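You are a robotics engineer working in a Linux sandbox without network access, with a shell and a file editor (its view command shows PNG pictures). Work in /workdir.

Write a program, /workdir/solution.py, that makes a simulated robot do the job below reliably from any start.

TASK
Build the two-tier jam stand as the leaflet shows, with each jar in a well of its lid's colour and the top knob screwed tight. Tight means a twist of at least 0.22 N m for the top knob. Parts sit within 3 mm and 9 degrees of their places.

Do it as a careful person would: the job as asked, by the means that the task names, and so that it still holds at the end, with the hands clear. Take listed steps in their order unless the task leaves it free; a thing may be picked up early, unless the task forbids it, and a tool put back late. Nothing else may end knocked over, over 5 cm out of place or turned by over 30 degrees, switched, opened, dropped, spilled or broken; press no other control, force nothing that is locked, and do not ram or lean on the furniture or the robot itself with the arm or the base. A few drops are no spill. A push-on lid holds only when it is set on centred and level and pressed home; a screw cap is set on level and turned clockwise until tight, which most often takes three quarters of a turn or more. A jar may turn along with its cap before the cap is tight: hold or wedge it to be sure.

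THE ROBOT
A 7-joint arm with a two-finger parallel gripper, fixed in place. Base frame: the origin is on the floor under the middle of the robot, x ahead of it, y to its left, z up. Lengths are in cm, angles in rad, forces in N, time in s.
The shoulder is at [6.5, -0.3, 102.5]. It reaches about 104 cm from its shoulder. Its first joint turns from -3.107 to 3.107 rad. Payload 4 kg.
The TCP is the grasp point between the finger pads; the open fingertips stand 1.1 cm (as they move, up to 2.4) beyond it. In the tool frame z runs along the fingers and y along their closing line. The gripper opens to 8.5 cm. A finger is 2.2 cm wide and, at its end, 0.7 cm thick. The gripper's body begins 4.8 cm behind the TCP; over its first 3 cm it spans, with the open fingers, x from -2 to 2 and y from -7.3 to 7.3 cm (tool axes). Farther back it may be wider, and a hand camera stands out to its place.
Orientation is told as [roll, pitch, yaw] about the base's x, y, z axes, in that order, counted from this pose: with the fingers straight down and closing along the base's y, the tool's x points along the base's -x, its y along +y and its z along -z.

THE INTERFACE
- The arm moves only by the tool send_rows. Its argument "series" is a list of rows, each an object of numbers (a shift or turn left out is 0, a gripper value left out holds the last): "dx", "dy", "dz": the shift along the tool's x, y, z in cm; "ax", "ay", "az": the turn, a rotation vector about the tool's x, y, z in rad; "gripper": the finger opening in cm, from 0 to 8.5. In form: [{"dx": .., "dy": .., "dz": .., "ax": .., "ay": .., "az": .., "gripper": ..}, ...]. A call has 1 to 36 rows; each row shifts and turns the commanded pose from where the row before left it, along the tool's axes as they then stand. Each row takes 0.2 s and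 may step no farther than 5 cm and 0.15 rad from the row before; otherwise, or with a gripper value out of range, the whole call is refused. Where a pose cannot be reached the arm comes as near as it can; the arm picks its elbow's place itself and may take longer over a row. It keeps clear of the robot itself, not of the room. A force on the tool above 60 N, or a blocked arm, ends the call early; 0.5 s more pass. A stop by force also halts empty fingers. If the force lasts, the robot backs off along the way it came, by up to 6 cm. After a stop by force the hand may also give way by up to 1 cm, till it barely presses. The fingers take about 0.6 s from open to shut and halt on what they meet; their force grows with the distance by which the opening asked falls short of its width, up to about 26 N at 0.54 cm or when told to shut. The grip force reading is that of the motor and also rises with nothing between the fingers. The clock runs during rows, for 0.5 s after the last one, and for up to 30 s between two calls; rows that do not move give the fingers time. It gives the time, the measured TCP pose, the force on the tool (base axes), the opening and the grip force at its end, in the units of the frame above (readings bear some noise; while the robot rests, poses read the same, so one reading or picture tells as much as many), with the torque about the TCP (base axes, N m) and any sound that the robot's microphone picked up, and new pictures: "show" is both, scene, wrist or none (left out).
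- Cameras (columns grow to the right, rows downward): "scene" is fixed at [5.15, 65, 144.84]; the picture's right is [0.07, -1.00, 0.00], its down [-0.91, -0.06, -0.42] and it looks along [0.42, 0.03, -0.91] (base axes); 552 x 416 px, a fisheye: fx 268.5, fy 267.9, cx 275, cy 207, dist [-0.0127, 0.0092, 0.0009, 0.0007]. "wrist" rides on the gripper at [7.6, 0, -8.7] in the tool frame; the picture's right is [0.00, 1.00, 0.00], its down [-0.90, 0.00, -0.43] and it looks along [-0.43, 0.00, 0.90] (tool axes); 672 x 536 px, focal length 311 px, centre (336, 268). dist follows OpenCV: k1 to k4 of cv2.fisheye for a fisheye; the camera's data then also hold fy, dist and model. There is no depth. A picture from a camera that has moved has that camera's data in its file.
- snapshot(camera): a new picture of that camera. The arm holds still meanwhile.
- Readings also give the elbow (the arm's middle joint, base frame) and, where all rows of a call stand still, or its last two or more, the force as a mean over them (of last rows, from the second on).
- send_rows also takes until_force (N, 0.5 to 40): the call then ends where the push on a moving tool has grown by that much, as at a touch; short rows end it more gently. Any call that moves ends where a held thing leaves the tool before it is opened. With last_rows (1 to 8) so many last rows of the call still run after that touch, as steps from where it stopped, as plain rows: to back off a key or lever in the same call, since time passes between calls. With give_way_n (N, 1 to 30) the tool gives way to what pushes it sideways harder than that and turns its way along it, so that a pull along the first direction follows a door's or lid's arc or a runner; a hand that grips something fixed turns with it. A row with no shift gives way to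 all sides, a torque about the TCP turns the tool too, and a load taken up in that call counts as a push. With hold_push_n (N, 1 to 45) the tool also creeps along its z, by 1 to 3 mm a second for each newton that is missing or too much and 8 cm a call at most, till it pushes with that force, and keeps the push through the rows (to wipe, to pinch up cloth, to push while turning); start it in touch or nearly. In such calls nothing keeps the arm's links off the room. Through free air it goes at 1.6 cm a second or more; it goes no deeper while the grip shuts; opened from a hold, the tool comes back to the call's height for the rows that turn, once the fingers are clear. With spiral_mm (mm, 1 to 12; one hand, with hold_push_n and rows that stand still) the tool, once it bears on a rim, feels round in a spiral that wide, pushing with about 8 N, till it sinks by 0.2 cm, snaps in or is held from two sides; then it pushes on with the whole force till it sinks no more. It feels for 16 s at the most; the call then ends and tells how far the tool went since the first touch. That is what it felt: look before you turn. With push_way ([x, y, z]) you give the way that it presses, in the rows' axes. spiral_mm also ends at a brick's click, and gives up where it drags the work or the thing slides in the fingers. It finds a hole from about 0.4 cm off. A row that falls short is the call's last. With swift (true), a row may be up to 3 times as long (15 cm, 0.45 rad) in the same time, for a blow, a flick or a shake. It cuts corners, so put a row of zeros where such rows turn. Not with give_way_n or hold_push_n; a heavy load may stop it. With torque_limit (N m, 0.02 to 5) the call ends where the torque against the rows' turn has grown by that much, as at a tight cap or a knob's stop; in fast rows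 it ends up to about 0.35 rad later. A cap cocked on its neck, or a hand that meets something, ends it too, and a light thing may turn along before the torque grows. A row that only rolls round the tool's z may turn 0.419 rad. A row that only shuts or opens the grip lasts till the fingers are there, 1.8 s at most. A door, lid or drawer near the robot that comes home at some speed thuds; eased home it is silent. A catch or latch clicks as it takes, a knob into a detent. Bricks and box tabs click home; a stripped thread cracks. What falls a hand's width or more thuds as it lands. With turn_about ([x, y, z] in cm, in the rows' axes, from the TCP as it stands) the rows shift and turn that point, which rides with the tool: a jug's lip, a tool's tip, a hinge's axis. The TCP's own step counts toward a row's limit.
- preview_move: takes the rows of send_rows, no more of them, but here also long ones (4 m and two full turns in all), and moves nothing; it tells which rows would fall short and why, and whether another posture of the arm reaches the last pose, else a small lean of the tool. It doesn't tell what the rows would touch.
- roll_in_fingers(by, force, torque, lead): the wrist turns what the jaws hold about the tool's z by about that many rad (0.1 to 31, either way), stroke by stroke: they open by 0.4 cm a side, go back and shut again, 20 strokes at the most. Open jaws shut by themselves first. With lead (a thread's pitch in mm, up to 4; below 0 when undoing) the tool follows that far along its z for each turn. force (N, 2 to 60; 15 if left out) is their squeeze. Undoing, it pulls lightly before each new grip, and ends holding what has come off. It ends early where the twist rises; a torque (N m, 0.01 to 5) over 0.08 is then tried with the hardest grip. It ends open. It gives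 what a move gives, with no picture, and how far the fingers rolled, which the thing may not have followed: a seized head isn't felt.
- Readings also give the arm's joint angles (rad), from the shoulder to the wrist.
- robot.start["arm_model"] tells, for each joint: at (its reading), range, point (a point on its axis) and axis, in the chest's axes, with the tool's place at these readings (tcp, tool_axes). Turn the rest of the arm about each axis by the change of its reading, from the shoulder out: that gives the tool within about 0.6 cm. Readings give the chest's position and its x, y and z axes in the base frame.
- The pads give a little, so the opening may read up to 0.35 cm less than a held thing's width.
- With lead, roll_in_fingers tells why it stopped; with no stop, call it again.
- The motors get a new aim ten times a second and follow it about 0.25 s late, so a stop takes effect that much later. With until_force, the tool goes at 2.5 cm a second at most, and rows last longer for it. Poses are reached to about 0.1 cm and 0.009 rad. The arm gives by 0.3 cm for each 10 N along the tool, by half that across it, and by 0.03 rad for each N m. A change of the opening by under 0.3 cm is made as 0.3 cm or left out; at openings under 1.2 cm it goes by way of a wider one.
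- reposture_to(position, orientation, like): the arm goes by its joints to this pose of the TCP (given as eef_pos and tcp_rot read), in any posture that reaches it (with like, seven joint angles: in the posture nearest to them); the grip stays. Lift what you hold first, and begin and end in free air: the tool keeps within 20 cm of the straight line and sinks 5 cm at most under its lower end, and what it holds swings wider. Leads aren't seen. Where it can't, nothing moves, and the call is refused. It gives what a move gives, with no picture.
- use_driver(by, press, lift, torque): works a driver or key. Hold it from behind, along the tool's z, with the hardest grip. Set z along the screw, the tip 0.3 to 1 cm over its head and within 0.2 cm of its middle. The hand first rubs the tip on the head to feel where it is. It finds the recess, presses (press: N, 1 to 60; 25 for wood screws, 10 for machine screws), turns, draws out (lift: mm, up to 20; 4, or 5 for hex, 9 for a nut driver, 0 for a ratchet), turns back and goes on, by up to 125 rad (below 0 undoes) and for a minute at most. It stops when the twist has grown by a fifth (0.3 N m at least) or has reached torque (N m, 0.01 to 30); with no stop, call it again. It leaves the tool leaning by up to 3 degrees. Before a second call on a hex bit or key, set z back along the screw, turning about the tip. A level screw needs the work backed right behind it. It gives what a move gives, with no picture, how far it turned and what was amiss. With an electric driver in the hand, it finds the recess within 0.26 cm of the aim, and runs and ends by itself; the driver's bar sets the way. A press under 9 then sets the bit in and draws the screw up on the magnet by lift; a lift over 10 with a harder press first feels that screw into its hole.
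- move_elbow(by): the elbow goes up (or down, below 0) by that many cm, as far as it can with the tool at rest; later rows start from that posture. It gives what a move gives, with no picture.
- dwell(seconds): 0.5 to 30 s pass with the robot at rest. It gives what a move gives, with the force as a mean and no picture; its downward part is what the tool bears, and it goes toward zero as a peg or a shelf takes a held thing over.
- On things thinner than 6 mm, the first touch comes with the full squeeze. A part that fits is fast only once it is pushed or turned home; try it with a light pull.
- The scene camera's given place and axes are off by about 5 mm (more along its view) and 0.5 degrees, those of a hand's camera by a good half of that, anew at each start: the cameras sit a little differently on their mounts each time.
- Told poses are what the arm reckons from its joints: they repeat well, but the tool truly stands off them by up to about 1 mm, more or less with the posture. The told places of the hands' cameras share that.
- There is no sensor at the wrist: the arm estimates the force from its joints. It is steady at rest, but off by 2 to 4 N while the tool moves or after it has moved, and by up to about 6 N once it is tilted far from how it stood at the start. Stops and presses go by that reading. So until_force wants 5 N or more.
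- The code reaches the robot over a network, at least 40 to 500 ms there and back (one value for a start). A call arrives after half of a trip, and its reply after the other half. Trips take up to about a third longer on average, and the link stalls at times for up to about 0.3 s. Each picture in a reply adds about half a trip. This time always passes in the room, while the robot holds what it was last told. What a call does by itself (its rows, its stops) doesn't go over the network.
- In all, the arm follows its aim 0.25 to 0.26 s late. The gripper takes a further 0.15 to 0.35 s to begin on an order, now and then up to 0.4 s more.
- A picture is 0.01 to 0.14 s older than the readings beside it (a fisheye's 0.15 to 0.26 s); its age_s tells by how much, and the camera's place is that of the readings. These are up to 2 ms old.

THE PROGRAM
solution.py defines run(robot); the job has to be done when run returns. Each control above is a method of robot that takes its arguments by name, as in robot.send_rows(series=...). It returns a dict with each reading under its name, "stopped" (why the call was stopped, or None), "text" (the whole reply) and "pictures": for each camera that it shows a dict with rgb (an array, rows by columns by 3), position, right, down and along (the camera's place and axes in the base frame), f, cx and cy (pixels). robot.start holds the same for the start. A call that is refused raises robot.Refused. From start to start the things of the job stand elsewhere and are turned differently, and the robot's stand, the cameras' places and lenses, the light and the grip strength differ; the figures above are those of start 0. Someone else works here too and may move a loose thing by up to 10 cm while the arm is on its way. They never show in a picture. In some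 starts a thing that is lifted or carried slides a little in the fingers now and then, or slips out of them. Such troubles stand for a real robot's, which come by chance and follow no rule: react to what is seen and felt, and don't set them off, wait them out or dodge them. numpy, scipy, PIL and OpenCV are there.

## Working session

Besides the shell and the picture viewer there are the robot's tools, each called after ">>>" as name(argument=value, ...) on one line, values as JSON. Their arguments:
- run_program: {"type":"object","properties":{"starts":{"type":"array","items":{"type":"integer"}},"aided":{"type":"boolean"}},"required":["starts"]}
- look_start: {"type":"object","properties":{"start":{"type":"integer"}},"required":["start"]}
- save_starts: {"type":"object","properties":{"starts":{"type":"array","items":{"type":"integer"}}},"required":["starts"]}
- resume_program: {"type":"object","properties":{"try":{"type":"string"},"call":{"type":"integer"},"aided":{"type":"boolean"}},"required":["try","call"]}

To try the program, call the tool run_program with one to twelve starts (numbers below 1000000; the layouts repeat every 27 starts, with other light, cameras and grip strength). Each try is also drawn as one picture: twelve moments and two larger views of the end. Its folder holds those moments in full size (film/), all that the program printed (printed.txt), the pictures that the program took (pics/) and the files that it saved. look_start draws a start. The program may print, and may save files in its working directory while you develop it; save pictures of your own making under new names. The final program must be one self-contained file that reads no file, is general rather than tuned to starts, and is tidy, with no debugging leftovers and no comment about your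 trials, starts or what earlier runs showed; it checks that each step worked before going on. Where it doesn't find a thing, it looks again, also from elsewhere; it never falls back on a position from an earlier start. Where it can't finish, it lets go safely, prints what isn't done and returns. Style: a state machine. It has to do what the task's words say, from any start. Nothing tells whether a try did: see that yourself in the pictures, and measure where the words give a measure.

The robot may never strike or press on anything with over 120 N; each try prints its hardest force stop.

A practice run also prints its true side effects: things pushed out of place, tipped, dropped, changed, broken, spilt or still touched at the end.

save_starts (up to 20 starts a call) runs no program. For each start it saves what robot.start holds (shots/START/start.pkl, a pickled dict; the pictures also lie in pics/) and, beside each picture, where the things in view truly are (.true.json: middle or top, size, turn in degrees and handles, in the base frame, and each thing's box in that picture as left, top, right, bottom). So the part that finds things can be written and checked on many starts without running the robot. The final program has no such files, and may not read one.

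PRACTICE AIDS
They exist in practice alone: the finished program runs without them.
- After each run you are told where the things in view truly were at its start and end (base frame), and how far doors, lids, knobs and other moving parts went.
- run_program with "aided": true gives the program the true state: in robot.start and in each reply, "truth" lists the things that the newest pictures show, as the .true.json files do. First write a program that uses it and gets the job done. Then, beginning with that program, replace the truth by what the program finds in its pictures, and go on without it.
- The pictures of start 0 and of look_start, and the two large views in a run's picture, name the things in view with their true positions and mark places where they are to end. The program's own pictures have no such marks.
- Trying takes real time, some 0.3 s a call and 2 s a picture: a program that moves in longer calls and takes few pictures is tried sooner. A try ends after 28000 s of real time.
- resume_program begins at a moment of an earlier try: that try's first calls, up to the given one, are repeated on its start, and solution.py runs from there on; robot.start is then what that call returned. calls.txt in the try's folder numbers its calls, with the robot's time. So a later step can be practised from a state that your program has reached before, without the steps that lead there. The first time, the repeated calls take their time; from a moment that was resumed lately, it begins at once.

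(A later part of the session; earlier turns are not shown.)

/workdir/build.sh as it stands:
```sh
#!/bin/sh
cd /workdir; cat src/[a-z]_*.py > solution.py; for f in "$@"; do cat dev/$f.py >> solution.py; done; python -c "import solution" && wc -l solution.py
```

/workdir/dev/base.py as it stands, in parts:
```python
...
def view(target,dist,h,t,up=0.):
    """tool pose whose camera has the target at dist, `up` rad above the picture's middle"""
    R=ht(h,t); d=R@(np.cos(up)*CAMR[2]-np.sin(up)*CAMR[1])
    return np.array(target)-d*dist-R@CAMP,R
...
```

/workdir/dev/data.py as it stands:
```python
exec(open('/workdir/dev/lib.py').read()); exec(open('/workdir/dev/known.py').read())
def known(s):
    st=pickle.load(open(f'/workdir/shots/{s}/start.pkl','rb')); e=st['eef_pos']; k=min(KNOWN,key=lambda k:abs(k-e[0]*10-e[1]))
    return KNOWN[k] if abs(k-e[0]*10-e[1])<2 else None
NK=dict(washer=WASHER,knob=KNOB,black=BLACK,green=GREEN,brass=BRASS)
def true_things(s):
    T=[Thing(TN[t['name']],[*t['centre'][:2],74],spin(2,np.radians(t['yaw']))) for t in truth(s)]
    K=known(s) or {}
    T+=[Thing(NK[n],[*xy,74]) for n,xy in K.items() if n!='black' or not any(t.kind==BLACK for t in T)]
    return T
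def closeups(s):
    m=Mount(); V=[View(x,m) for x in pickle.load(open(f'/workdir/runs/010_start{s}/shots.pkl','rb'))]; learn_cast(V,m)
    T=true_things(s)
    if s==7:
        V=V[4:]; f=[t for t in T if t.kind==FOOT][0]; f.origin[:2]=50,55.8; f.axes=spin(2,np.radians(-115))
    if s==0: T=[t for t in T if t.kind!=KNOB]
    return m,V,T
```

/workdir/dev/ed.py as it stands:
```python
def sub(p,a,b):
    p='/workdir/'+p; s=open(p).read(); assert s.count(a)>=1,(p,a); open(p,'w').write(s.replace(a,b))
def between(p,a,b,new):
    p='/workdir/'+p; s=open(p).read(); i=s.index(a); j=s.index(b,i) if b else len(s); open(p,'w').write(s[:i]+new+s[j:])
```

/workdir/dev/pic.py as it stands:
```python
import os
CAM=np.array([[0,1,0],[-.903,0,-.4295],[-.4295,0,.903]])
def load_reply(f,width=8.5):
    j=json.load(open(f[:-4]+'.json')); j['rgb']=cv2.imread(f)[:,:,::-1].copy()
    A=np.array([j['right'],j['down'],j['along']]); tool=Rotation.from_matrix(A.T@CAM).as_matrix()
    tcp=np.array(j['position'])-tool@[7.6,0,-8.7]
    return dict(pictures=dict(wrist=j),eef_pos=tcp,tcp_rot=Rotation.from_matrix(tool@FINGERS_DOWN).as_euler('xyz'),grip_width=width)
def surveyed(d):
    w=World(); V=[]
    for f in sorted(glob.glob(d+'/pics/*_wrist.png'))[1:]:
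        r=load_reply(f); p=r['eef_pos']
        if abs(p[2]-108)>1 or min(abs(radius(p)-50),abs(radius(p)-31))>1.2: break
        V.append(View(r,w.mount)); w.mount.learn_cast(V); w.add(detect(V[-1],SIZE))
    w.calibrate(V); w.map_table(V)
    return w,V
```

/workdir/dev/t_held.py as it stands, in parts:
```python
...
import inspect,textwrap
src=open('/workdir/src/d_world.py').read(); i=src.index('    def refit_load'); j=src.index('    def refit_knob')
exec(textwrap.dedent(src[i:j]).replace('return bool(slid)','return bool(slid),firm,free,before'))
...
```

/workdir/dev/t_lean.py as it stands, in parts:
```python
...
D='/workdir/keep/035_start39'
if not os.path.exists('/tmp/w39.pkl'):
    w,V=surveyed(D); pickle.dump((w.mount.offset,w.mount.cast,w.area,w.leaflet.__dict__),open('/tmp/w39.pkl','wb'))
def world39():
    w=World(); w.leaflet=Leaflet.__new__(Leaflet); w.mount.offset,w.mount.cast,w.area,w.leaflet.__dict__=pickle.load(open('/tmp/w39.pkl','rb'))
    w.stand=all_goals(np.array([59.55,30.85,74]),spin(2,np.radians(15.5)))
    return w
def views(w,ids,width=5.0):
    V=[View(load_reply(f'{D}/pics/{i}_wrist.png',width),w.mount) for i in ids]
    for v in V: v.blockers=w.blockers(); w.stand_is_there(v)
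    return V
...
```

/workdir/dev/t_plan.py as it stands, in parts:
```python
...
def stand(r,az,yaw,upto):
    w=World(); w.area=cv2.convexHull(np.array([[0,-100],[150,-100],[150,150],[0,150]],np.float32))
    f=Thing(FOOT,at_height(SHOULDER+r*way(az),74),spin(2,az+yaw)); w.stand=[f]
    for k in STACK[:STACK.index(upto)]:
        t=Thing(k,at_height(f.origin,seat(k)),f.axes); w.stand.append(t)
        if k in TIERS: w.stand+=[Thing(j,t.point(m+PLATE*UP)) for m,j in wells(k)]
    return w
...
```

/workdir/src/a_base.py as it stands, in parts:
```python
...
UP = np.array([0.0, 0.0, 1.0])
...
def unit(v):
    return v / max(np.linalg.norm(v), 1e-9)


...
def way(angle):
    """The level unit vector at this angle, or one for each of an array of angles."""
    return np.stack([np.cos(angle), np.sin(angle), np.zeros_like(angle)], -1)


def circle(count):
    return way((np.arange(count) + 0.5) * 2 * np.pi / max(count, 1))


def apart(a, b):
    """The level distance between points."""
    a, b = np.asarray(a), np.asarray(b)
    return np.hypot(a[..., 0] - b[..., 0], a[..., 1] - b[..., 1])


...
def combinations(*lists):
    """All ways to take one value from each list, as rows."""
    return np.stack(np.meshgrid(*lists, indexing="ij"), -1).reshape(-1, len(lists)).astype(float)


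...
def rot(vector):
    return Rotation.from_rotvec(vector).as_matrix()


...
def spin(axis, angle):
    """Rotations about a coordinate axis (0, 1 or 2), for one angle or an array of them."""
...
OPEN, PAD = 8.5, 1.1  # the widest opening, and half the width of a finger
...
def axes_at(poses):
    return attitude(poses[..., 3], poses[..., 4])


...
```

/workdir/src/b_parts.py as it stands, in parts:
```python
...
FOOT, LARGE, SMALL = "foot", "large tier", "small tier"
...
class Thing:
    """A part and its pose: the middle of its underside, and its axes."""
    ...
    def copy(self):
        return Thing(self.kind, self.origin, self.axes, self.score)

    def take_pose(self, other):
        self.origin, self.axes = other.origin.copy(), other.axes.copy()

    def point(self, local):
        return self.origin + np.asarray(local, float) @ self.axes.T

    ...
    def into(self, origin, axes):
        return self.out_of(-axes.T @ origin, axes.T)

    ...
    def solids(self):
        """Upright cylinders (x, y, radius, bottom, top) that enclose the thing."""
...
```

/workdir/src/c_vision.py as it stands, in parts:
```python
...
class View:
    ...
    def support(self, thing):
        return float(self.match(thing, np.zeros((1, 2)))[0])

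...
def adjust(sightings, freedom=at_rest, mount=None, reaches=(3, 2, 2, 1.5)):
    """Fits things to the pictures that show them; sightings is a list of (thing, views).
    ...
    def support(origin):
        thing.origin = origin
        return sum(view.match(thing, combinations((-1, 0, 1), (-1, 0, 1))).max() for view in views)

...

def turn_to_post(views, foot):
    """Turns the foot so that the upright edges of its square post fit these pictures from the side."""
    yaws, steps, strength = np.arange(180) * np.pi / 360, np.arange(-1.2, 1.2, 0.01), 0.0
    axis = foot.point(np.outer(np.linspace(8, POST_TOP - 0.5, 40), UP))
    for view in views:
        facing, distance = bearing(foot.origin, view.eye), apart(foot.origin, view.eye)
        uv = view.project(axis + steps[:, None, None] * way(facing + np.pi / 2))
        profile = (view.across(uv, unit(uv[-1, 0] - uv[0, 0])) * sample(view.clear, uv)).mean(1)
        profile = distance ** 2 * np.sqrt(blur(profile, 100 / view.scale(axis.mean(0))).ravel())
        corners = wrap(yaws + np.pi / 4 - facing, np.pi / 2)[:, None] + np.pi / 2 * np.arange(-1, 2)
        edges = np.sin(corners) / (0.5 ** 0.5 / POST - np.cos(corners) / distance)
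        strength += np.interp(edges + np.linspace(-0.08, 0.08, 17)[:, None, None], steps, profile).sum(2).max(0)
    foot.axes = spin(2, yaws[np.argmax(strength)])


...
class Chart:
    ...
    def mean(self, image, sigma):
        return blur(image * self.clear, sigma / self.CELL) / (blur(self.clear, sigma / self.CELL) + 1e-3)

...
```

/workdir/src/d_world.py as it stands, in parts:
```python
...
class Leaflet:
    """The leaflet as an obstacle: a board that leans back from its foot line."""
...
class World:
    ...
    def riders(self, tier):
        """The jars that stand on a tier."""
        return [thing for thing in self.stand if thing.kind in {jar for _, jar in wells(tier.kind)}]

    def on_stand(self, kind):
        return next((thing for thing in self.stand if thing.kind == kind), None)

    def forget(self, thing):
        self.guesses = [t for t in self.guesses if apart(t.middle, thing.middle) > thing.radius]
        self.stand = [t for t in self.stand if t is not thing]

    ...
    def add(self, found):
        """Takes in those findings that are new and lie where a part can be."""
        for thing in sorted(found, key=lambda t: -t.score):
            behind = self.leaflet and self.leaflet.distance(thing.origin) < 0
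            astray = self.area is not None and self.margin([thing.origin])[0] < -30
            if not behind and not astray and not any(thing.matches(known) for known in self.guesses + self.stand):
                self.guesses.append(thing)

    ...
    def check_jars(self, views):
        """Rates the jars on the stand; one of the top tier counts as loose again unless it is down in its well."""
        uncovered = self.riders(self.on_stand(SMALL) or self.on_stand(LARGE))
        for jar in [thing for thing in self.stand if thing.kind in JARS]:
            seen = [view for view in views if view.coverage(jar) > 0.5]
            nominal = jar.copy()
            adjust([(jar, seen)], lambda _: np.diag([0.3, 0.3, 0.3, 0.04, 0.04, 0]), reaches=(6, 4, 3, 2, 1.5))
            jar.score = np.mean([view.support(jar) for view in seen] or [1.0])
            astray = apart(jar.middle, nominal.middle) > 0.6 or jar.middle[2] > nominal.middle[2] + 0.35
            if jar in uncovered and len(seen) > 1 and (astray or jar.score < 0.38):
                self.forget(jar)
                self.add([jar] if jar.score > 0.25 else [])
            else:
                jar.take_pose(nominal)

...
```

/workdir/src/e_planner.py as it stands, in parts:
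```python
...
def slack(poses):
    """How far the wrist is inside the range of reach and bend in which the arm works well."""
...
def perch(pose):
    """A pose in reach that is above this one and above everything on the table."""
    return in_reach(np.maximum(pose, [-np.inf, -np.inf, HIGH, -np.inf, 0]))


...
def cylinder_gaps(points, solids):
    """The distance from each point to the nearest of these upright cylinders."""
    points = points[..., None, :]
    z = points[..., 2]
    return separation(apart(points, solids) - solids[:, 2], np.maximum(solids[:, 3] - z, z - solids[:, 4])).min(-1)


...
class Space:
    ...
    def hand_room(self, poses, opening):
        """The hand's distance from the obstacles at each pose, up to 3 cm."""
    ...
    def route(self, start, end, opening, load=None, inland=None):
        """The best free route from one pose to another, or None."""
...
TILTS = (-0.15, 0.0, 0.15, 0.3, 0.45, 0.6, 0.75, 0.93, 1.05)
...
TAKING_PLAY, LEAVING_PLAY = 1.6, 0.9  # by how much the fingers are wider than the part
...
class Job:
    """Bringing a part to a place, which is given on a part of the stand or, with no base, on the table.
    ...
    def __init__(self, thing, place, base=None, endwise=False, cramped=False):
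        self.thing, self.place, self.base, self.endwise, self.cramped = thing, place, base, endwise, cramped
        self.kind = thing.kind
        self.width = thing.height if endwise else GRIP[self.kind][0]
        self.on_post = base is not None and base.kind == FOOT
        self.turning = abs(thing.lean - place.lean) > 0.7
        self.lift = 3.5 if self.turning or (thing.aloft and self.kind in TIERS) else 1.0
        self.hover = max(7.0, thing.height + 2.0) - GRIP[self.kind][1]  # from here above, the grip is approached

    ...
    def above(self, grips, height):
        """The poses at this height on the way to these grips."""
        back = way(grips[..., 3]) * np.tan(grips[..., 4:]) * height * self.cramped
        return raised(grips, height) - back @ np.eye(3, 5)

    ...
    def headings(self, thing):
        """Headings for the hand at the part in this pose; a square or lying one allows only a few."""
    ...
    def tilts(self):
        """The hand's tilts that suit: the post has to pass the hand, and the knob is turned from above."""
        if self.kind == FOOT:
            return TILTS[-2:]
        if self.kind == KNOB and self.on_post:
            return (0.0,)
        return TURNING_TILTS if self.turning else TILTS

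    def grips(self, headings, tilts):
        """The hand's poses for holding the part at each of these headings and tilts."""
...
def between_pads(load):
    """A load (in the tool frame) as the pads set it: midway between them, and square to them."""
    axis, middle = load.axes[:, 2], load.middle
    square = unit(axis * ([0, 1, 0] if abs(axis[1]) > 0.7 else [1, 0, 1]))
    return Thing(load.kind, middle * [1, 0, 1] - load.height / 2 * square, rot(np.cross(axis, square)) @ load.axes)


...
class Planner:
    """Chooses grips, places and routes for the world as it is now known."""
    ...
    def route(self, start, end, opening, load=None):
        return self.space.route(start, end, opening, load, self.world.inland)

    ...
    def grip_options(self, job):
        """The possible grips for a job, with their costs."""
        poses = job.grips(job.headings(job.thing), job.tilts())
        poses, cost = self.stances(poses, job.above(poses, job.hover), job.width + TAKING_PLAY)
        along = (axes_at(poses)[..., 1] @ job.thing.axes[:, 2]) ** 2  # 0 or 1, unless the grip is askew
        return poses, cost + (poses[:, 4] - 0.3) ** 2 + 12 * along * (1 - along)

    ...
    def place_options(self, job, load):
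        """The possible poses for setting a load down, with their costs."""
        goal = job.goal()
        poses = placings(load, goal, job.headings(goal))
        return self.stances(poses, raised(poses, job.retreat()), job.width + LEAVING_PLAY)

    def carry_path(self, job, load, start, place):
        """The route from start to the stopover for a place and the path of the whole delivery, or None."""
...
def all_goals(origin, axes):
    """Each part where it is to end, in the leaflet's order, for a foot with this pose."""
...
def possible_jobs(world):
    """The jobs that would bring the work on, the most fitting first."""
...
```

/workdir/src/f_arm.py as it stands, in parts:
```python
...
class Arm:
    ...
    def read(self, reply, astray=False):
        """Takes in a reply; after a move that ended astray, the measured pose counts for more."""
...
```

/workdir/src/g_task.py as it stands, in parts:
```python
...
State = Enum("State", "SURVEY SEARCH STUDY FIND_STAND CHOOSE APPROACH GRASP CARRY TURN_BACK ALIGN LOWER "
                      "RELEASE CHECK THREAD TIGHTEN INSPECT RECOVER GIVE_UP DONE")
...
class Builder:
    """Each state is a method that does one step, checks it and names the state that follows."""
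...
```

View /workdir/pics/lean39.png

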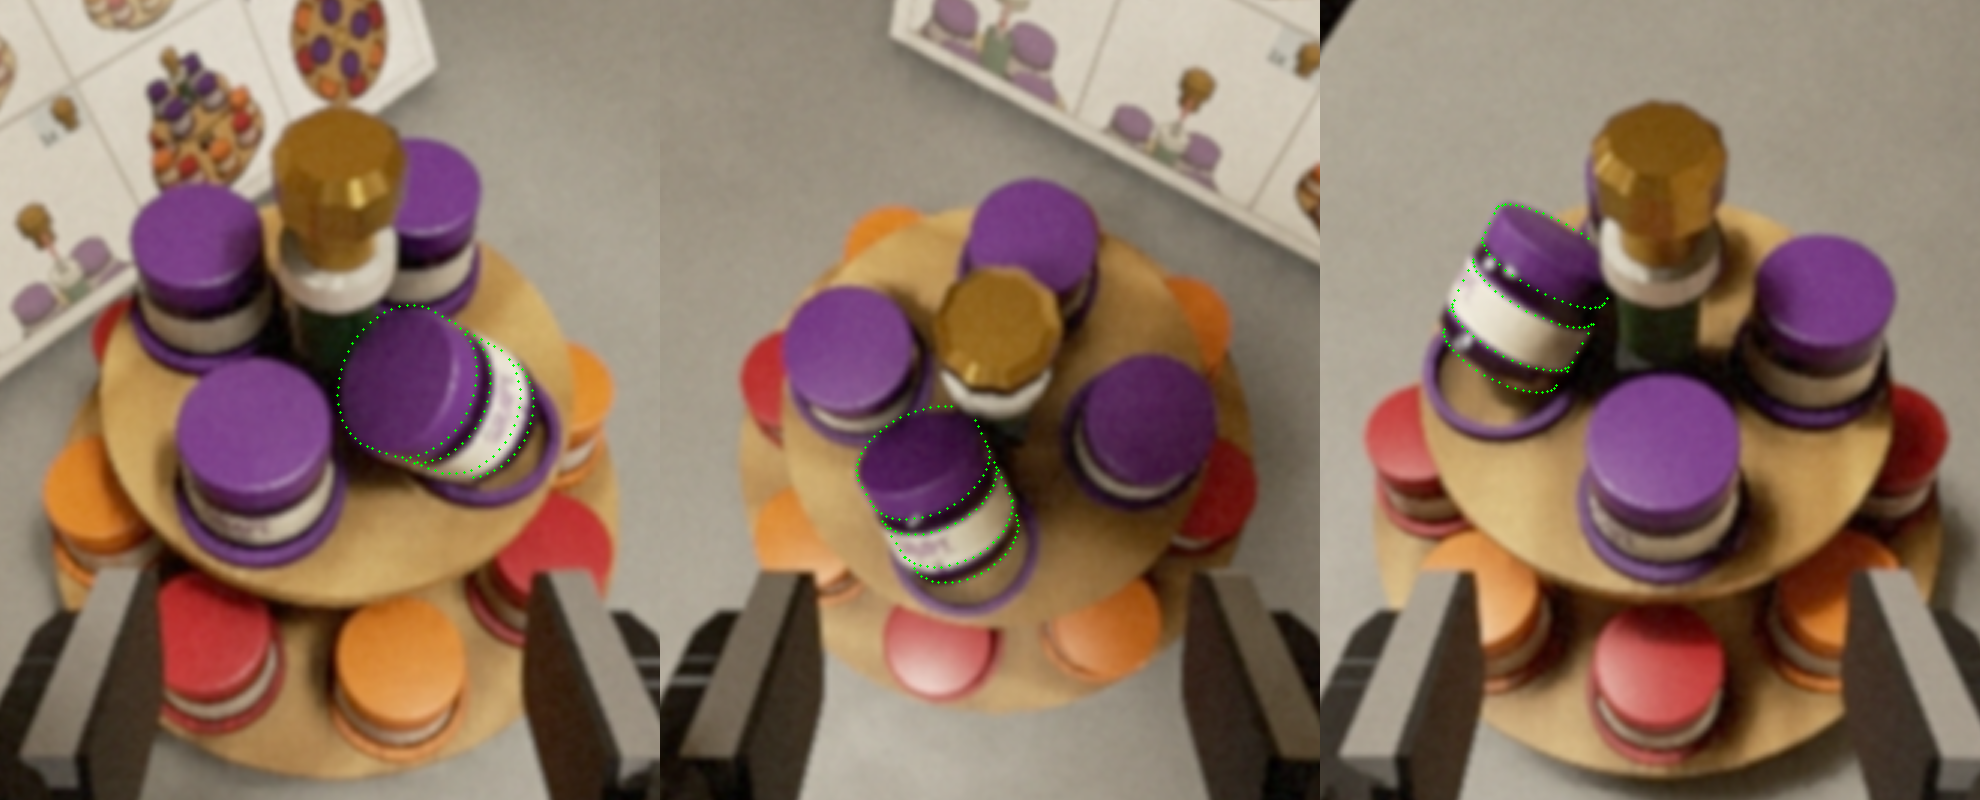

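```bash
cd /workdir && cat > dev/t_lean2.py <<'E'
__name__='x'; exec(open('/workdir/dev/t_lean.py').read())
w=world39(); V=views(w,(639,641,643))
jar=min(w.riders(w.on_stand(SMALL)),key=lambda j:apart(j.origin,(55,30))); nominal=jar.copy()
ax=unit(np.array([.35,.58,.74])); jar.axes=rot(unit(np.cross(UP,ax))*np.arccos(ax[2])); jar.origin=np.array([55.57,30.58,89.49])-2.1*ax
adjust([(jar,V)],propped,reaches=(3,2,1.5)); print(jar.middle,jar.lean,jar.level,nominal.origin)
jar.score=.6; w.forget(jar); w.add([jar]); P=Planner(w,jar)
print('gaps',[(t.kind,round(float(cylinder_gaps(jar.point(np.vstack([2.07*circle(40)+z*UP for z in np.linspace(0,4.2,8)])),t.solids()).min()),2)) for t in w.stand[11:]])
seen=set()
for job in possible_jobs(w):
    key=(job.cramped,job.endwise,round(job.place.lean,1))
    if key in seen: continue
    seen.add(key); G,C=P.grip_options(job); print(key,len(G))
    for g,c in zip(G,C):
        load=between_pads(jar.into(g[:3],axes_at(g))); pl,pc=P.place_options(job,load)
        print('  ',g.round(2),round(c,1),len(pl),P.route(perch(g),job.above(g,job.hover),OPEN) is not None,[P.carry_path(job,load,job.above(g,job.lift),p) is not None for p in pl[:3]])
j=Job(jar,jar,cramped=True); poses=j.grips(j.headings(jar)[:1],TILTS)
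for p in poses: print(p[4],P.space.hand_room(np.linspace(p,j.above(p,j.hover),6),j.width+TAKING_PLAY).round(2),slack(np.linspace(p,j.above(p,j.hover),3)).round(1))
E
python dev/t_lean2.py
```

```text
[55.5364456  30.55913178 89.51538307] 0.7665605879452252 87.4453830716765 [54.77620024 29.37377493 86.69220758]
gaps [('brass sleeve', 2.18), ('small tier', -0.64), ('purple jar', 4.11), ('purple jar', 0.65), ('purple jar', 2.89), ('green sleeve', 0.14), ('washer', 0.72), ('top knob', 1.35)]
(False, False, 0.0) 0
(True, False, 0.0) 0
(True, False, 1.6) 0
-0.15 [-0.99 -0.82 -1.2  -0.54 -0.48 -0.62] [6.2 5.  3.6]
0.0 [-0.75 -0.64 -0.64 -0.37  0.18  0.18] [10.7  9.7  8.7]
0.15 [-0.23 -0.06  0.1   0.27  0.7   0.87] [15.1 14.6 13.8]
0.3 [0.25 0.59 0.68 0.97 1.31 1.65] [12.8 12.9 13.1]
0.45 [0.3  0.83 0.97 1.5  2.04 2.58] [10.4 10.3 10.4]
0.6 [0.3  1.05 1.41 2.16 2.93 3.  ] [8.1 7.7 7.5]
0.75 [0.33 1.12 2.   3.   3.   3.  ] [5.9 5.2 4.6]
0.93 [0.4  1.54 2.86 3.   3.   3.  ] [3.5 2.1 1. ]
1.05 [0.47 1.92 3.   3.   3.   3.  ] [ 2.2  0.2 -1.5]
```

```bash
cd /workdir && python - <<'E'
exec(open('/workdir/dev/ed.py').read())
sub('src/c_vision.py','''def turn_to_post(views, foot):''','''def tip_to_match(views, jar, place):
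    """Takes a jar as tipped from the place where it stood, if that matches the pictures clearly better."""
    fits = [jar.copy()]
    for lean, angle in combinations((0.3, 0.55, 0.8), np.arange(14) * np.pi / 7):
        jar.axes = rot(lean * way(angle + np.pi / 2))
        jar.origin = place + jar.radius * (way(angle) - jar.axes @ way(angle))
        adjust([(jar, views)], propped, reaches=(6, 4, 3, 2, 1.5))
        fits.append(Thing(jar.kind, jar.origin, jar.axes, np.mean([view.support(jar) for view in views]) - 0.1))
    best = max(fits, key=lambda fit: fit.score)
    jar.take_pose(best)
    jar.score = best.score


def turn_to_post(views, foot):''')
sub('src/d_world.py','''(astray or jar.score < 0.38):
''','''(astray or jar.score < 0.38):
                tip_to_match(seen, jar, nominal.origin)
''')
sub('src/e_planner.py','''        self.turning = abs(thing.lean - place.lean) > 0.7
        self.lift = 3.5 if self.turning or''','''        self.turn = abs(thing.lean - place.lean)
        self.lift = 3.5 if self.turn > 0.5 or''')
sub('src/e_planner.py','TURNING_TILTS if self.turning else TILTS','TURNING_TILTS if self.turn > 1.2 else TILTS')
E
grep -n "turning" src/*.py dev/hook.py; python dev/t_lean2.py | head -20; cat dev/hook.py; cat dev/snap.py | head -30; sed -n 283,345p src/c_vision.py
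```

```text
[55.5364456  30.55913178 89.51538307] 0.7665605879452252 87.4453830716765 [54.77620024 29.37377493 86.69220758]
gaps [('brass sleeve', 2.18), ('small tier', -0.64), ('purple jar', 4.11), ('purple jar', 0.65), ('purple jar', 2.89), ('green sleeve', 0.14), ('washer', 0.72), ('top knob', 1.35)]
(False, False, 0.0) 0
(True, False, 0.0) 5
   [55.53 30.73 91.24  0.7   0.3 ] 4.2 11 True [True, True, True]
   [55.41 30.62 91.27  0.7   0.45] 3.9 0 True []
   [55.28 30.51 91.25  0.7   0.6 ] 4.0 0 True []
   [55.16 30.41 91.17  0.7   0.75] 4.0 0 True []
   [55.03 30.31 91.01  0.7   0.93] 4.8 0 True []
(True, False, 1.6) 5
   [55.53 30.73 91.24  0.7   0.3 ] 4.2 1 True [True]
   [55.41 30.62 91.27  0.7   0.45] 3.9 1 True [True]
   [55.28 30.51 91.25  0.7   0.6 ] 4.0 1 True [True]
   [55.16 30.41 91.17  0.7   0.75] 4.0 1 True [True]
   [55.03 30.31 91.01  0.7   0.93] 4.8 1 True [True]
-0.15 [-0.99 -0.82 -1.2  -0.54 -0.48 -0.62] [6.2 5.  3.6]
0.0 [-0.75 -0.64 -0.64 -0.37  0.18  0.18] [10.7  9.7  8.7]
0.15 [-0.23 -0.06  0.1   0.27  0.7   0.87] [15.1 14.6 13.8]
0.3 [0.25 0.59 0.68 0.97 1.31 1.65] [12.8 12.9 13.1]
0.45 [0.3  0.83 0.97 1.5  2.04 2.58] [10.4 10.3 10.4]


# ================================================================ development hook
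import pickle as _pk, time as _tm
_TN={'jam stand foot':FOOT,'large tier':LARGE,'small tier':SMALL,'strawberry jam jar':RED,'marmalade jar':ORANGE,'grape jelly jar':PURPLE,'short black sleeve':BLACK,'long brass sleeve':BRASS,'green sleeve':GREEN,'thick washer':WASHER,'top knob':KNOB}
_LOG=open('log.txt','w'); _SNAP=[]; _B=[None]; _CALLS=[0]
def _log(*a): print(*a,file=_LOG,flush=True)
def _r(x,n=2): return np.round(np.asarray(x,float),n).tolist()
def _truth(reply):
    T=reply.get('truth') or []; T=T['things'] if isinstance(T,dict) else T
    return [t for t in T if t['name'] in _TN]
def _err(thing,reply=None):
    T=[t for t in _truth(reply or _B[0].arm.reply) if _TN[t['name']]==thing.kind]
    if not T: return 'n/a'
    m=thing.middle; t=min(T,key=lambda t:np.linalg.norm(np.array(t['centre'])-m))
    s=f"err{_r(m-t['centre'])} tilt {t.get('tilt')}/{np.degrees(thing.lean):.1f}"
    if thing.radius>5: s+=f" dyaw {np.degrees(wrap(thing.yaw-np.radians(t['yaw']),np.pi/2)):.1f}"
    return s
def _dump(t): return t and (t.kind,t.origin.copy(),t.axes.copy(),float(t.score))
_ARMED=[False]; _DROP=0; _DROPS=Counter(); _RNG=[None]
class _Robot:
    def __init__(s,r): s._r=r; s.start=r.start; s.Refused=r.Refused
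    def __getattr__(s,name):
        def call(**k):
            b=_B[0]
            if _ARMED[0] and name=='send_rows':
                _ARMED[0]=False; n=int(_RNG[0].integers(5,21)); kind=b.job.kind
                if n<len(k['series']) and _RNG[0].random()<_DROP*(0 if kind==FOOT or _DROPS[kind]>(kind in JARS) or not b.job.base else .25 if kind in JARS else .65):
                    _DROPS[kind]+=1; S=k['series'][:n]; S[n-3]['gripper']=b.arm.width+1.0
                    s._r.send_rows(series=S); rep=dict(s._r.send_rows(series=[{'gripper':0.0}])); _CALLS[0]+=2
                    rep['stopped']=f'INJECTED row {n}: the held thing left the tool'; _log('    #%d'%_CALLS[0],rep['stopped']); return rep
            try: rep=getattr(s._r,name)(**k)
            except s._r.Refused as e: _log('    REFUSED',name,str(e)[:200]); raise
            _CALLS[0]+=1
            if name=='roll_in_fingers' and rep['stopped']: _log('    TEXT',rep['text'][rep['text'].find('fingers rolled'):].replace('\n',' | '))
            extra=[l for l in rep['text'].split('\n') if any(w in l for w in('reach','sound','thud','click','crack','short'))]
            if rep['stopped'] or extra or name=='roll_in_fingers': _log(f"    #{_CALLS[0]} {name} t{rep.get('time_s')} pos{rep['eef_pos']} F{rep['contact_force']} M{rep['moment']} w{rep['grip_width']} q{_r(rep['joint angles'],1)}",rep['stopped'],extra, rep['text'][rep['text'].find('fingers rolled'):][:34].replace('\n',' | ') if name=='roll_in_fingers' else '')
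            return rep
        return call
def _wrap(cls,name,after):
    f=getattr(cls,name)
    def g(self,*a,**k):
        out=f(self,*a,**k); after(self,out,*a); return out
    setattr(cls,name,g)
def _pic(b,view):
    w=b.world; rep=dict(b.arm.reply); p=dict(rep['pictures']['wrist']); p['rgb']=cv2.imencode('.png',np.asarray(p['rgb'],np.uint8))[1]; rep['pictures']={'wrist':p}
    _SNAP.append(dict(reply=rep,offset=w.mount.offset.copy(),cast=w.mount.cast.copy(),stand=[_dump(t) for t in w.stand],guesses=[_dump(t) for t in w.guesses],held=_dump(w.held),leaflet=w.leaflet and dict(w.leaflet.__dict__),area=w.area,state=_STATE[0],job=b.job and _dump(b.job.thing)))
    _log(f'  pic {len(_SNAP)-1}',*(['ODD',_odd(rep)] if _odd(rep) else []))
_STATE=['']
_wrap(Builder,'picture',_pic)
_wrap(World,'refit_load',lambda w,o,v:_log('    load',_err(w.held),o,'sup %.2f cov %.2f'%(w.held.score,v.coverage(w.held)),'slid %.2f'%np.linalg.norm(_B[0].load.out_of(v.tcp,v.tool).origin-w.held.origin)))
_wrap(World,'refit_knob',lambda w,o,v,k:_log('    knob z %.2f sup %.2f'%(k.origin[2],o)))
_wrap(World,'confirms',lambda w,o,v,t:_log('    confirms',o,t.kind,_err(t),'sup %.2f cov %.2f'%(v.support(t),v.coverage(t))))
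_wrap(World,'find_stand',lambda w,o,v:_log('    find_stand',o,_err(w.stand[0])))
_wrap(World,'check_jars',lambda w,o,v:_log('    jars',[round(float(t.score),2) for t in w.stand if t.kind in JARS],'loose',[(t.kind,_r(t.origin),round(float(t.score),2)) for t in w.guesses if t.level>74.4]))
def _odd(rep): return [(_TN[t['name']],t['centre'],t.get('tilt')) for t in _truth(rep) if (t.get('tilt') or 0)>6]
_wrap(World,'refit_post',lambda w,o,v:_log('    post',_err(w.stand[0]),'sup %.2f cov %.2f'%(v.support(w.stand[0]),v.coverage(w.stand[0]))))
_wrap(World,'refit_tier',lambda w,o,v,t:_log('    tier',_err(t),'sup %.2f cov %.2f'%(v.support(t),v.coverage(t))))
_wrap(World,'stand_is_there',lambda w,o,v:_log('    stand',o,w.landmark(v).kind,'sup %.2f cov %.2f'%(v.support(w.landmark(v)),v.coverage(w.landmark(v))),_err(w.landmark(v))))
_wrap(World,'calibrate',lambda w,o,*a:_log('    mount',_r(w.mount.offset,4),'missing',dict(w.wanted()-Counter(t.kind for t in w.loose())),'low',[(t.kind,round(float(t.score),2)) for t in w.loose() if t.score<.55]))
import io as _io
_SAVED={}; _RESUME=None; _ALL=Counter()
class _P(_pk.Pickler):
    def persistent_id(s,o): return o.__name__ if isinstance(o,type) and globals().get(o.__name__) is o and o is not Counter else None
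class _U(_pk.Unpickler):
    def persistent_load(s,n): return globals()[n]
def _save(b,name):
    d={k:v for k,v in b.__dict__.items() if k not in('robot','arm','views','visits','plan')}; d['plan']=b.plan and tuple(b.plan); d['aim']=(b.arm.point,b.arm.axes)
    f=_io.BytesIO(); _P(f).dump(d); _SAVED[_CALLS[0],name]=f.getvalue()
def _restore(b,run,call,name):
    d=_U(_io.BytesIO(_pk.load(open(f'/workdir/runs/{run}/states.pkl','rb'))[call,name])).load()
    b.arm.point,b.arm.axes=d.pop('aim'); d['plan']=d['plan'] and Plan(*d['plan']); b.__dict__.update(d); _CALLS[0]=call
    Builder.survey=lambda b: State[name.upper()]
def _state(name):
    f=getattr(Builder,name)
    def g(b):
        _save(b,name); _STATE[0]=name; _ARMED[0]=name=='carry'; t0=_tm.process_time()
        if name=='recover' and b.load: _log('    truth of load',_err(b.load.out_of(*tool_pose(b.arm.reply))),'load at',_r(b.load.out_of(*tool_pose(b.arm.reply)).origin,1))
        _log(f"{name.upper()} #{_CALLS[0]} t{b.arm.reply.get('time_s')} pose{_r(b.arm.pose)} q{_r(b.arm.joints,1)}")
        out=f(b); j=b.job
        if name=='choose' and j and out is State.APPROACH: _log(f"  JOB {j.kind} {'' if j.base else 'ASIDE'} {'CRAMPED'*j.cramped}{'ENDWISE'*j.endwise} from{_r(j.thing.origin,1)} lean {j.thing.lean:.1f}>{j.place.lean:.1f} score {j.thing.score:.2f} to{_r(j.goal().origin,1)} grip h{b.plan.grip[3]-azimuth(b.plan.grip):.2f} t{b.plan.grip[4]:.2f} cpu {_tm.process_time()-t0:.1f}")
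        if name=='approach': _log('    thing',_err(j.thing),'score %.2f'%j.thing.score)
        if name=='study': _log('    foot',_err(b.world.stand[0]))
        if name=='grasp': _log('    width',b.arm.width)
        if name=='grasp' and b.load: _log('    gripped',_err(b.load.out_of(*tool_pose(b.arm.reply))),b.arm.reply['grip_force'])
        if name=='carry' and b.load: _log('    carried',_err(b.load.out_of(*tool_pose(b.arm.reply))),b.arm.width,b.arm.reply['contact_force'])
        if name=='lower' and b.load: _log('    lowered',_err(b.load.out_of(*tool_pose(b.arm.reply))),'above goal %.2f'%(b.load.out_of(*tool_pose(b.arm.reply)).origin[2]-j.goal().origin[2]),b.arm.reply['contact_force'])
        if name=='search': _log('    missing',dict(b.world.missing()),'FALLEN',[(t.kind,_r(t.middle,1),round(np.degrees(t.lean)),round(float(t.score),2)) for t in b.world.loose() if t.lean>.1 or t.level>74.4])
        _ALL[name]+=1
        return out
    setattr(Builder,name,g)
for _s in State:
    if hasattr(Builder,_s.name.lower()): _state(_s.name.lower())
def _final(b):
    w,arm=b.world,b.arm
    if b.twists<2: return
    T={}
    for d in _SNAP[-3:]:
        for t in _truth(d['reply']): T[t['name'],tuple(np.round(np.array(t['centre'])/.5))]=t
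    tiers={_TN[t['name']]:t for t in T.values() if _TN[t['name']] in TIERS}; out=[]
    for t in T.values():
        k=_TN[t['name']]; tier=tiers.get(SMALL if k==PURPLE else LARGE)
        if k in JARS and tier:
            c=np.array(tier['centre']); out.append(min(float(apart(t['centre'],c+spin(2,np.radians(tier['yaw']))@m)) for m,j in wells(_TN[tier['name']]) if j==k))
    _log('FINAL jar offsets',_r(sorted(out)),'tilts',max(t.get('tilt') or 0 for t in T.values()) if T else None)
    if not _MEASURE: return
    knob=w.on_stand(KNOB); b.job=Job(knob,knob,w.stand[0]); pose=b.job.grips([azimuth(knob.origin)+.5],[0.0])[0]
    b.swing(perch(pose)); b.go(raised(pose,2.5)); arm.follow([pose])
    def turn(n,a,tag):
        r=[]
        for _ in range(n):
            rep=b.robot.send_rows(series=[{'az':a},{},{},{}]); r.append((round(float(wrap(rep['tcp_rot'][2]-y0)),3),rep['moment'][2]))
        _log('TWIST',tag,r)
    y0=arm.reply['tcp_rot'][2]
    turn(4,-.02,'free back'); turn(4,.02,'free on'); b.robot.send_rows(series=[{'gripper':0.0}]); turn(10,-.015,'undo'); turn(14,.015,'on'); b.robot.send_rows(series=[{'gripper':5.0}]); b.robot.send_rows(series=[{'dz':-3}]*3)
_MEASURE=False; _SEED=0
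def run(robot):
    b=_B[0]=Builder(_Robot(robot)); t0=_tm.time()
    _RNG[0]=np.random.default_rng(int(abs(sum(robot.start['eef_pos']))*100)+_SEED)
    if _RESUME: _restore(b,*_RESUME)
    try: b.work(); _final(b)
    finally:
        _pk.dump(_SAVED,open('states.pkl','wb'))
        _log('END real',round(_tm.time()-t0),'cpu',round(_tm.process_time()),dict(_ALL)); [_pk.dump(_SNAP[i:i+20],open(f'snaps{i//20:03}.pkl','wb')) for i in range(0,len(_SNAP),20)]
        print('end',{k:v for k,v in _ALL.items() if k in('search','study','grasp','lower','recover','tighten','inspect','find_stand')})
exec(open('/workdir/dev/lib.py').read())
_C={}
def snaps(run):
    if run not in _C: _C[run]=[d for f in sorted(glob.glob(f'/workdir/runs/{run}/snaps*.pkl') or glob.glob(f'/workdir/keep/{run}/snaps*.pkl')) for d in pickle.load(open(f,'rb'))]
    return _C[run]
def reply_of(d):
    rep=dict(d['reply']); p=dict(rep['pictures']['wrist']); p['rgb']=cv2.imdecode(p['rgb'],1); rep['pictures']={'wrist':p}; return rep
def load(run,i,mount=None):
    d=snaps(run)[i]; w=World()
    if mount: w.mount=mount
    else: w.mount.offset=d['offset'].copy(); w.mount.cast=d['cast']
    w.stand=[Thing(*t) for t in d['stand']]; w.guesses=[Thing(*t) for t in d['guesses']]; w.held=d['held'] and Thing(*d['held']); w.area=d['area']
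    if d['leaflet']: w.leaflet=Leaflet.__new__(Leaflet); w.leaflet.__dict__=dict(d['leaflet'])
    rep=reply_of(d); v=View(rep,w.mount); v.blockers=w.blockers(); v.reply=rep
    return w,v
def truths(v):
    T=v.reply.get('truth') or []; T=T['things'] if isinstance(T,dict) else T
    return [t for t in T if t['name'] in TN]
def true_of(v,thing):
    T=[t for t in truths(v) if TN[t['name']]==thing.kind]
    return min(T,key=lambda t:np.linalg.norm(np.array(t['centre'])-thing.middle)) if T else None
def sheet(ims,cols=2,name='a'):
    ims=list(ims)
    while len(ims)%cols: ims.append(np.zeros_like(ims[0]))
    cv2.imwrite(f'/workdir/pics/{name}.png',np.vstack([np.hstack(ims[i:i+cols]) for i in range(0,len(ims),cols)]))
def label(im,s): cv2.putText(im,str(s),(8,22),0,.7,(0,255,255),2); return im
if __name__=='__main__' and len(sys.argv)>2:
    out=[]
    for a in sys.argv[2:]:
        w,v=load(sys.argv[1],int(a.rstrip('r'))); out.append(label(draw(v,[] if a[-1]=='r' else w.blockers()+w.loose(),label=False),a))
def ring_colours(view, thing, radii, heights, count=16):
    """Colours on circles about a thing's axis, where they are in view."""
    return view.colours(thing.point(np.vstack([r * circle(count) + z * UP for r in radii for z in heights])), thing)


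def surroundings(view, thing):
    """Colours just outside a thing's silhouette."""
    heights = -0.9 * thing.lying, FOOT_RIM if thing.kind == FOOT else thing.height + 0.9 * thing.lying
    ends = view.project(thing.point(np.outer(heights, UP)))
    rims = thing.point([(thing.radius + 0.9) * circle(20) + z * UP for z in heights])
    outward = (view.project(rims) - ends[:, None]) @ (ends[1] - ends[0]) * [[-1], [1]] >= 0
    return view.colours(rims[outward], thing)


def right_way_up(view, jar):
    """How much whiter (-1 to 1) a jar is at its label than at its neck; below 0, its ends are swapped."""
    eye = (view.eye - jar.origin) @ jar.axes
    points = jar.point(GLASS * unit(eye * [1, 1, 0]) + np.outer((2.85, 1.3), UP))
    if apart(eye, (0, 0)) < GLASS or apart(*view.project(points)) < 3 or not view.shows(points, jar).all():
        return 0.0
    across = np.linspace(-0.6, 0.6, 7)[:, None] * unit(np.cross(jar.axes[:, 2], view.eye - jar.origin))
    neck, label = np.median(sample(view.colour, view.project(points[:, None] + across)).min(2), 1)
    return float((label - neck) / (label + neck + 0.1))


def turn_to_label(view, thing):
    """Swaps a jar's ends if the pictures so far show its label nearer to the lid."""
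    if thing.kind in JARS:
        thing.poise += right_way_up(view, thing)
        if thing.poise < -0.25:
            thing.origin, thing.axes = thing.point(thing.height * UP), thing.axes * [-1, 1, -1]
            thing.poise = -thing.poise


def likeness(view, thing):
    """How well (0 to 1) the colours at a thing's place suit its kind."""
    kind, height = thing.kind, thing.height
    radii = {FOOT: (4, 6), LARGE: (3, 5), SMALL: (6.8,), KNOB: (0.4, 0.9, 1.4), WASHER: (0.9, 1.2)}
    radii = radii.get(kind, (0.8, 1.6) if kind in JARS else (1.05,))
    if thing.upright:
        top = ring_colours(view, thing, radii, [height if thing.radius < 5 else PLATE])
    else:
        top = ring_colours(view, thing, [0.55 * thing.radius], height * np.array([0.1, 0.5, 0.9]))
    around = surroundings(view, thing)
    if len(top) < 8 * len(radii) or len(around) < 6:
        return 0.0
    on_grey = tints(around)["table"]
    ground = np.median(around[on_grey > 0.5] if (on_grey > 0.5).sum() > 2 else around, 0)
    if thing.aloft:
        on_grey, ground = np.ones(len(around)), view.wood if kind in (ORANGE, BRASS, KNOB) else np.ones(3)
    r, g, b = np.maximum(np.median(top, 0), 0.01) / np.maximum(ground, 0.02)
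    light, blue, green = (r + g + b) / 3, b / r, g / max(r, b)
    bore = ring_colours(view, thing, [0.1 if kind == WASHER else 0.4], [height], 6)
    hollow = 1 - np.median(bore.mean(1)) / max(np.median(top.mean(1)), 0.02) if len(bore) else 0.0
    hollow = max(hollow, thing.lying)
    shiny = ramp(light, 1.1, 1.3) * ramp(blue, 0.98, 0.9)
    brassy = max(ramp(blue, 0.75, 0.5), shiny) * ramp(green, 1.15, 1.02) * ramp(g / r, 0.3, 0.42)
    if kind in JARS:
        fit = ramp(tints(top)[kind].mean(), 0.05, 0.45) * ramp(blue if kind == ORANGE else 0, 0.85, 0.7)
    elif kind in TIERS:
        painted = paint(view, thing, np.zeros(1))[0]
        fit = ramp(tints(top)["wood"].mean(), 0.1, 0.4) * ramp(painted, 0.1, 0.4)
    elif kind in (FOOT, BLACK):
```

```bash
cd /workdir && python - <<'E'
exec(open('/workdir/dev/ed.py').read())
sub('src/e_planner.py','self.turn = abs(thing.lean - place.lean)\n','self.turn = abs(thing.lean - place.lean)  # how far the part is turned over on the way\n')
import pickle,numpy as np
o,c,a,l=pickle.load(open('/tmp/w39.pkl','rb'))
open('dev/lean.py','w').write(f'''
def _setup(b):
    w=b.world; w.leaflet=Leaflet.__new__(Leaflet); w.mount.offset=np.array({o.tolist()}); w.mount.cast=np.array({c.tolist()},np.float32)
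    w.area=np.array({a.tolist()},np.float32); w.leaflet.__dict__={{k:np.array(v) for k,v in {({k:np.asarray(v).tolist() for k,v in l.items()})}.items()}}
    w.stand=all_goals(np.array([59.55,30.85,74]),spin(2,np.radians(15.5)))
    b.twists,b.studied,b.inspected=2,True,False
    return State.CHOOSE
Builder.survey=_setup
''')
E
./build.sh hook lean
```

```text
2560 solution.py
```

>>> resume_program(try="035_start39", call=574, aided=true)

```text
start 39: the program ran to its end; ended at 1743 s after 58 calls; force stops 0; side effects: none; picture: runs/036_start39/film.png
truly, at the start (base frame, cm): jam stand foot middle [64.8, 27.6, 84.3], turned -96.0 degrees; large tier middle [62.2, 55.5, 75.4], turned -94.0 degrees; small tier middle [62.4, -1.2, 75.4], turned -83.0 degrees; strawberry jam jar middle [35.5, -14.5, 76.1], turned 134.0 degrees; marmalade jar middle [69.9, -20.4, 76.1], turned -62.0 degrees; strawberry jam jar middle [50.7, 33.7, 76.1], turned -5.0 degrees; marmalade jar middle [50.0, 17.3, 76.1], turned -178.0 degrees; strawberry jam jar middle [66.5, 13.0, 76.1], turned -8.0 degrees; marmalade jar middle [59.4, -16.9, 76.1], turned -111.0 degrees; strawberry jam jar middle [45.2, -30.7, 76.1], turned -141.0 degrees; marmalade jar middle [38.1, 16.6, 76.1], turned 112.0 degrees; grape jelly jar middle [36.5, 7.8, 76.1], turned 161.0 degrees; grape jelly jar middle [49.8, 7.4, 76.1], turned 77.0 degrees; grape jelly jar middle [50.8, -0.9, 76.1], turned -91.0 degrees; grape jelly jar middle [44.9, -7.2, 76.1], turned -106.0 degrees; short black sleeve middle [46.3, 66.3, 75.0], turned -94.0 degrees
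truly, at the end (base frame, cm): large tier middle [59.5, 30.8, 79.4], turned -75.0 degrees; small tier middle [59.5, 30.8, 87.4], turned -73.0 degrees; strawberry jam jar middle [61.8, 22.4, 80.8], turned -179.0 degrees; marmalade jar middle [55.1, 23.3, 80.8], turned -16.0 degrees; strawberry jam jar middle [67.9, 33.1, 80.8], turned 9.0 degrees; strawberry jam jar middle [51.1, 28.6, 80.8], turned -44.0 degrees; marmalade jar middle [67.1, 26.5, 80.8], turned 122.0 degrees; grape jelly jar middle [58.1, 35.6, 88.8], turned -149.0 degrees; grape jelly jar middle [64.2, 32.2, 88.8], turned 96.0 degrees; grape jelly jar middle [60.9, 26.0, 88.8], turned -33.0 degrees; grape jelly jar middle [54.7, 29.3, 88.8], turned 0.0 degrees; green sleeve middle [59.6, 30.9, 90.5], turned 168.0 degrees; thick washer middle [59.6, 30.9, 92.6], turned -18.0 degrees; top knob middle [59.5, 30.9, 94.8], turned -47.0 degrees; jam stand leaflet middle [86.4, 26.3, 87.3], turned -90.0 degrees
The stand is built, with each jar in its well and the knob tight.
end {'inspect': 2, 'grasp': 2, 'lower': 2}
```

```bash
cd /workdir && grep -v "^  pic\|    tier\|    stand" runs/036_start39/log.txt | cut -c1-210; python - <<'E'
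import cv2,numpy as np,glob,os
F=sorted(glob.glob('runs/036_start39/pics/*_wrist.png'))[-18:]
ims=[]
for f in F:
    im=cv2.resize(cv2.imread(f)[40:460,120:550],(320,312),interpolation=cv2.INTER_AREA)
    cv2.putText(im,os.path.basename(f)[:3],(5,16),0,0.55,(0,255,255),2); ims.append(im)
while len(ims)%6: ims.append(0*ims[0])
cv2.imwrite('pics/m36.png',np.vstack([np.hstack(ims[r:r+6]) for r in range(0,len(ims),6)]))
E
```

```text
CHOOSE #0 t1581.7 pose[59.67, 30.76, 96.75, 2.43, 0.0] q[0.3, 0.9, -0.5, 0.9, 0.3, 1.5, 1.7]
INSPECT #0 t1581.7 pose[59.67, 30.76, 96.75, 2.43, 0.0] q[0.3, 0.9, -0.5, 0.9, 0.3, 1.5, 1.7]
    jars [0.75, 1.0, 0.79, 0.67, 0.67, 0.69, 0.75, 1.0, 0.75, 0.82, 0.8] loose [('purple jar', [54.71, 29.36, 87.98], 0.54)]
CHOOSE #8 t1614.7 pose[63.27, 16.31, 101.59, 1.82, 0.93] q[-0.4, 1.0, -0.7, 0.9, -0.3, 1.5, 1.8]
  JOB purple jar ASIDE CRAMPED from[54.7, 29.4, 88.0] lean 0.8>0.0 score 0.54 to[60.0, 8.0, 74.0] grip h0.12 t0.30 cpu 3.6
APPROACH #8 t1614.7 pose[63.27, 16.31, 101.59, 1.82, 0.93] q[-0.4, 1.0, -0.7, 0.9, -0.3, 1.5, 1.8]
    thing err[0.14, -0.12, -0.0] tilt 46/43.7 score 0.68
GRASP #14 t1634.3 pose[54.09, 29.69, 96.81, 0.64, 0.3] q[0.2, 0.5, -0.6, 1.5, 0.4, 0.9, -0.2]
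    width 4.25
    gripped err[-0.01, -0.01, -0.04] tilt 45/42.2 19.9
CARRY #19 t1645.0 pose[54.7, 29.95, 94.74, 0.71, 0.3] q[0.1, 0.6, -0.6, 1.5, 0.4, 0.8, -0.1]
    carried err[-0.03, -0.07, 0.01] tilt 3/0.2 4.2 [0.5, -0.7, -4.2]
ALIGN #21 t1654.9 pose[59.86, 6.79, 81.11, 1.46, 1.04] q[-0.9, 1.5, -1.3, 1.5, 0.4, 0.9, 1.5]
    load err[0.02, -0.15, 0.04] tilt 3/0.3 False sup 0.77 cov 0.58 slid 0.10
LOWER #23 t1657.7 pose[59.8, 6.83, 81.09, 1.46, 1.04] q[-0.9, 1.5, -1.3, 1.5, 0.4, 0.9, 1.5]
    lowered err[0.1, -0.11, 0.03] tilt 2/0.2 above goal 0.13 [1.9, -1.5, 1.3]
RELEASE #25 t1661.5 pose[59.79, 6.84, 77.63, 1.46, 1.04] q[-0.9, 1.6, -1.3, 1.4, 0.4, 0.9, 1.5]
CHECK #27 t1664.4 pose[59.79, 6.83, 81.93, 1.46, 1.04] q[-0.9, 1.5, -1.3, 1.5, 0.4, 0.9, 1.5]
CHOOSE #28 t1665.4 pose[59.79, 6.83, 81.93, 1.46, 1.04] q[-0.9, 1.5, -1.3, 1.5, 0.4, 0.9, 1.5]
  JOB purple jar   from[60.0, 8.0, 74.0] lean 0.0>0.0 score 0.82 to[54.8, 29.3, 86.7] grip h0.00 t0.30 cpu 0.2
APPROACH #28 t1665.4 pose[59.79, 6.83, 81.93, 1.46, 1.04] q[-0.9, 1.5, -1.3, 1.5, 0.4, 0.9, 1.5]
    thing err[0.01, -0.06, 0.0] tilt 0/0.0 score 0.72
GRASP #34 t1682.1 pose[59.77, 7.98, 83.43, 0.15, 0.3] q[0.1, 0.6, -0.0, 1.8, 0.0, 0.4, -0.0]
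    width 4.12
    gripped err[0.07, -0.0, -0.03] tilt 0/0.2 20.3
CARRY #39 t1691.8 pose[59.62, 8.01, 78.85, 0.15, 0.3] q[0.1, 0.7, -0.0, 1.8, 0.0, 0.3, -0.0]
    carried err[0.06, -0.02, 0.03] tilt 0/0.5 4.12 [2.1, -1.2, 0.1]
ALIGN #40 t1699.1 pose[54.5, 29.17, 94.1, 0.54, 0.3] q[0.5, 0.5, -0.1, 1.6, 0.1, 0.8, -0.1]
    load err[0.07, 0.01, 0.09] tilt 0/0.4 False sup 0.96 cov 0.50 slid 0.08
    load err[0.03, -0.11, 0.03] tilt 1/0.4 False sup 0.95 cov 0.47 slid 0.04
LOWER #44 t1704.9 pose[54.5, 29.2, 92.06, 0.54, 0.3] q[0.5, 0.5, -0.1, 1.6, 0.1, 0.7, -0.1]
    lowered err[0.08, -0.01, 0.05] tilt 0/0.1 above goal 0.01 [2.3, -0.9, 3.4]
RELEASE #46 t1708.2 pose[54.48, 29.2, 90.42, 0.54, 0.3] q[0.5, 0.6, -0.1, 1.6, 0.1, 0.7, -0.1]
CHECK #48 t1711.8 pose[54.48, 29.19, 94.75, 0.54, 0.3] q[0.5, 0.5, -0.1, 1.6, 0.1, 0.8, -0.1]
    confirms True purple jar err[0.07, -0.01, 0.04] tilt 0/0.1 sup 0.76 cov 1.00
CHOOSE #49 t1712.8 pose[54.48, 29.19, 94.75, 0.54, 0.3] q[0.5, 0.5, -0.1, 1.6, 0.1, 0.8, -0.1]
INSPECT #49 t1712.8 pose[54.48, 29.19, 94.75, 0.54, 0.3] q[0.5, 0.5, -0.1, 1.6, 0.1, 0.8, -0.1]
    jars [0.76, 1.0, 0.81, 0.67, 0.66, 0.7, 0.76, 1.0, 0.75, 0.8, 0.8, 0.78] loose []
CHOOSE #57 t1740.1 pose[63.29, 16.33, 101.59, 1.82, 0.93] q[-0.4, 1.0, -0.7, 0.9, -0.3, 1.5, 1.8]
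FINAL jar offsets [0.04, 0.05, 0.05, 0.05, 0.05, 0.06, 0.06, 0.06, 0.06, 0.06, 0.08, 0.1] tilts 0
END real 323 cpu 11 {'choose': 5, 'inspect': 2, 'approach': 2, 'grasp': 2, 'carry': 2, 'align': 2, 'lower': 2, 'release': 2, 'check': 2}
```

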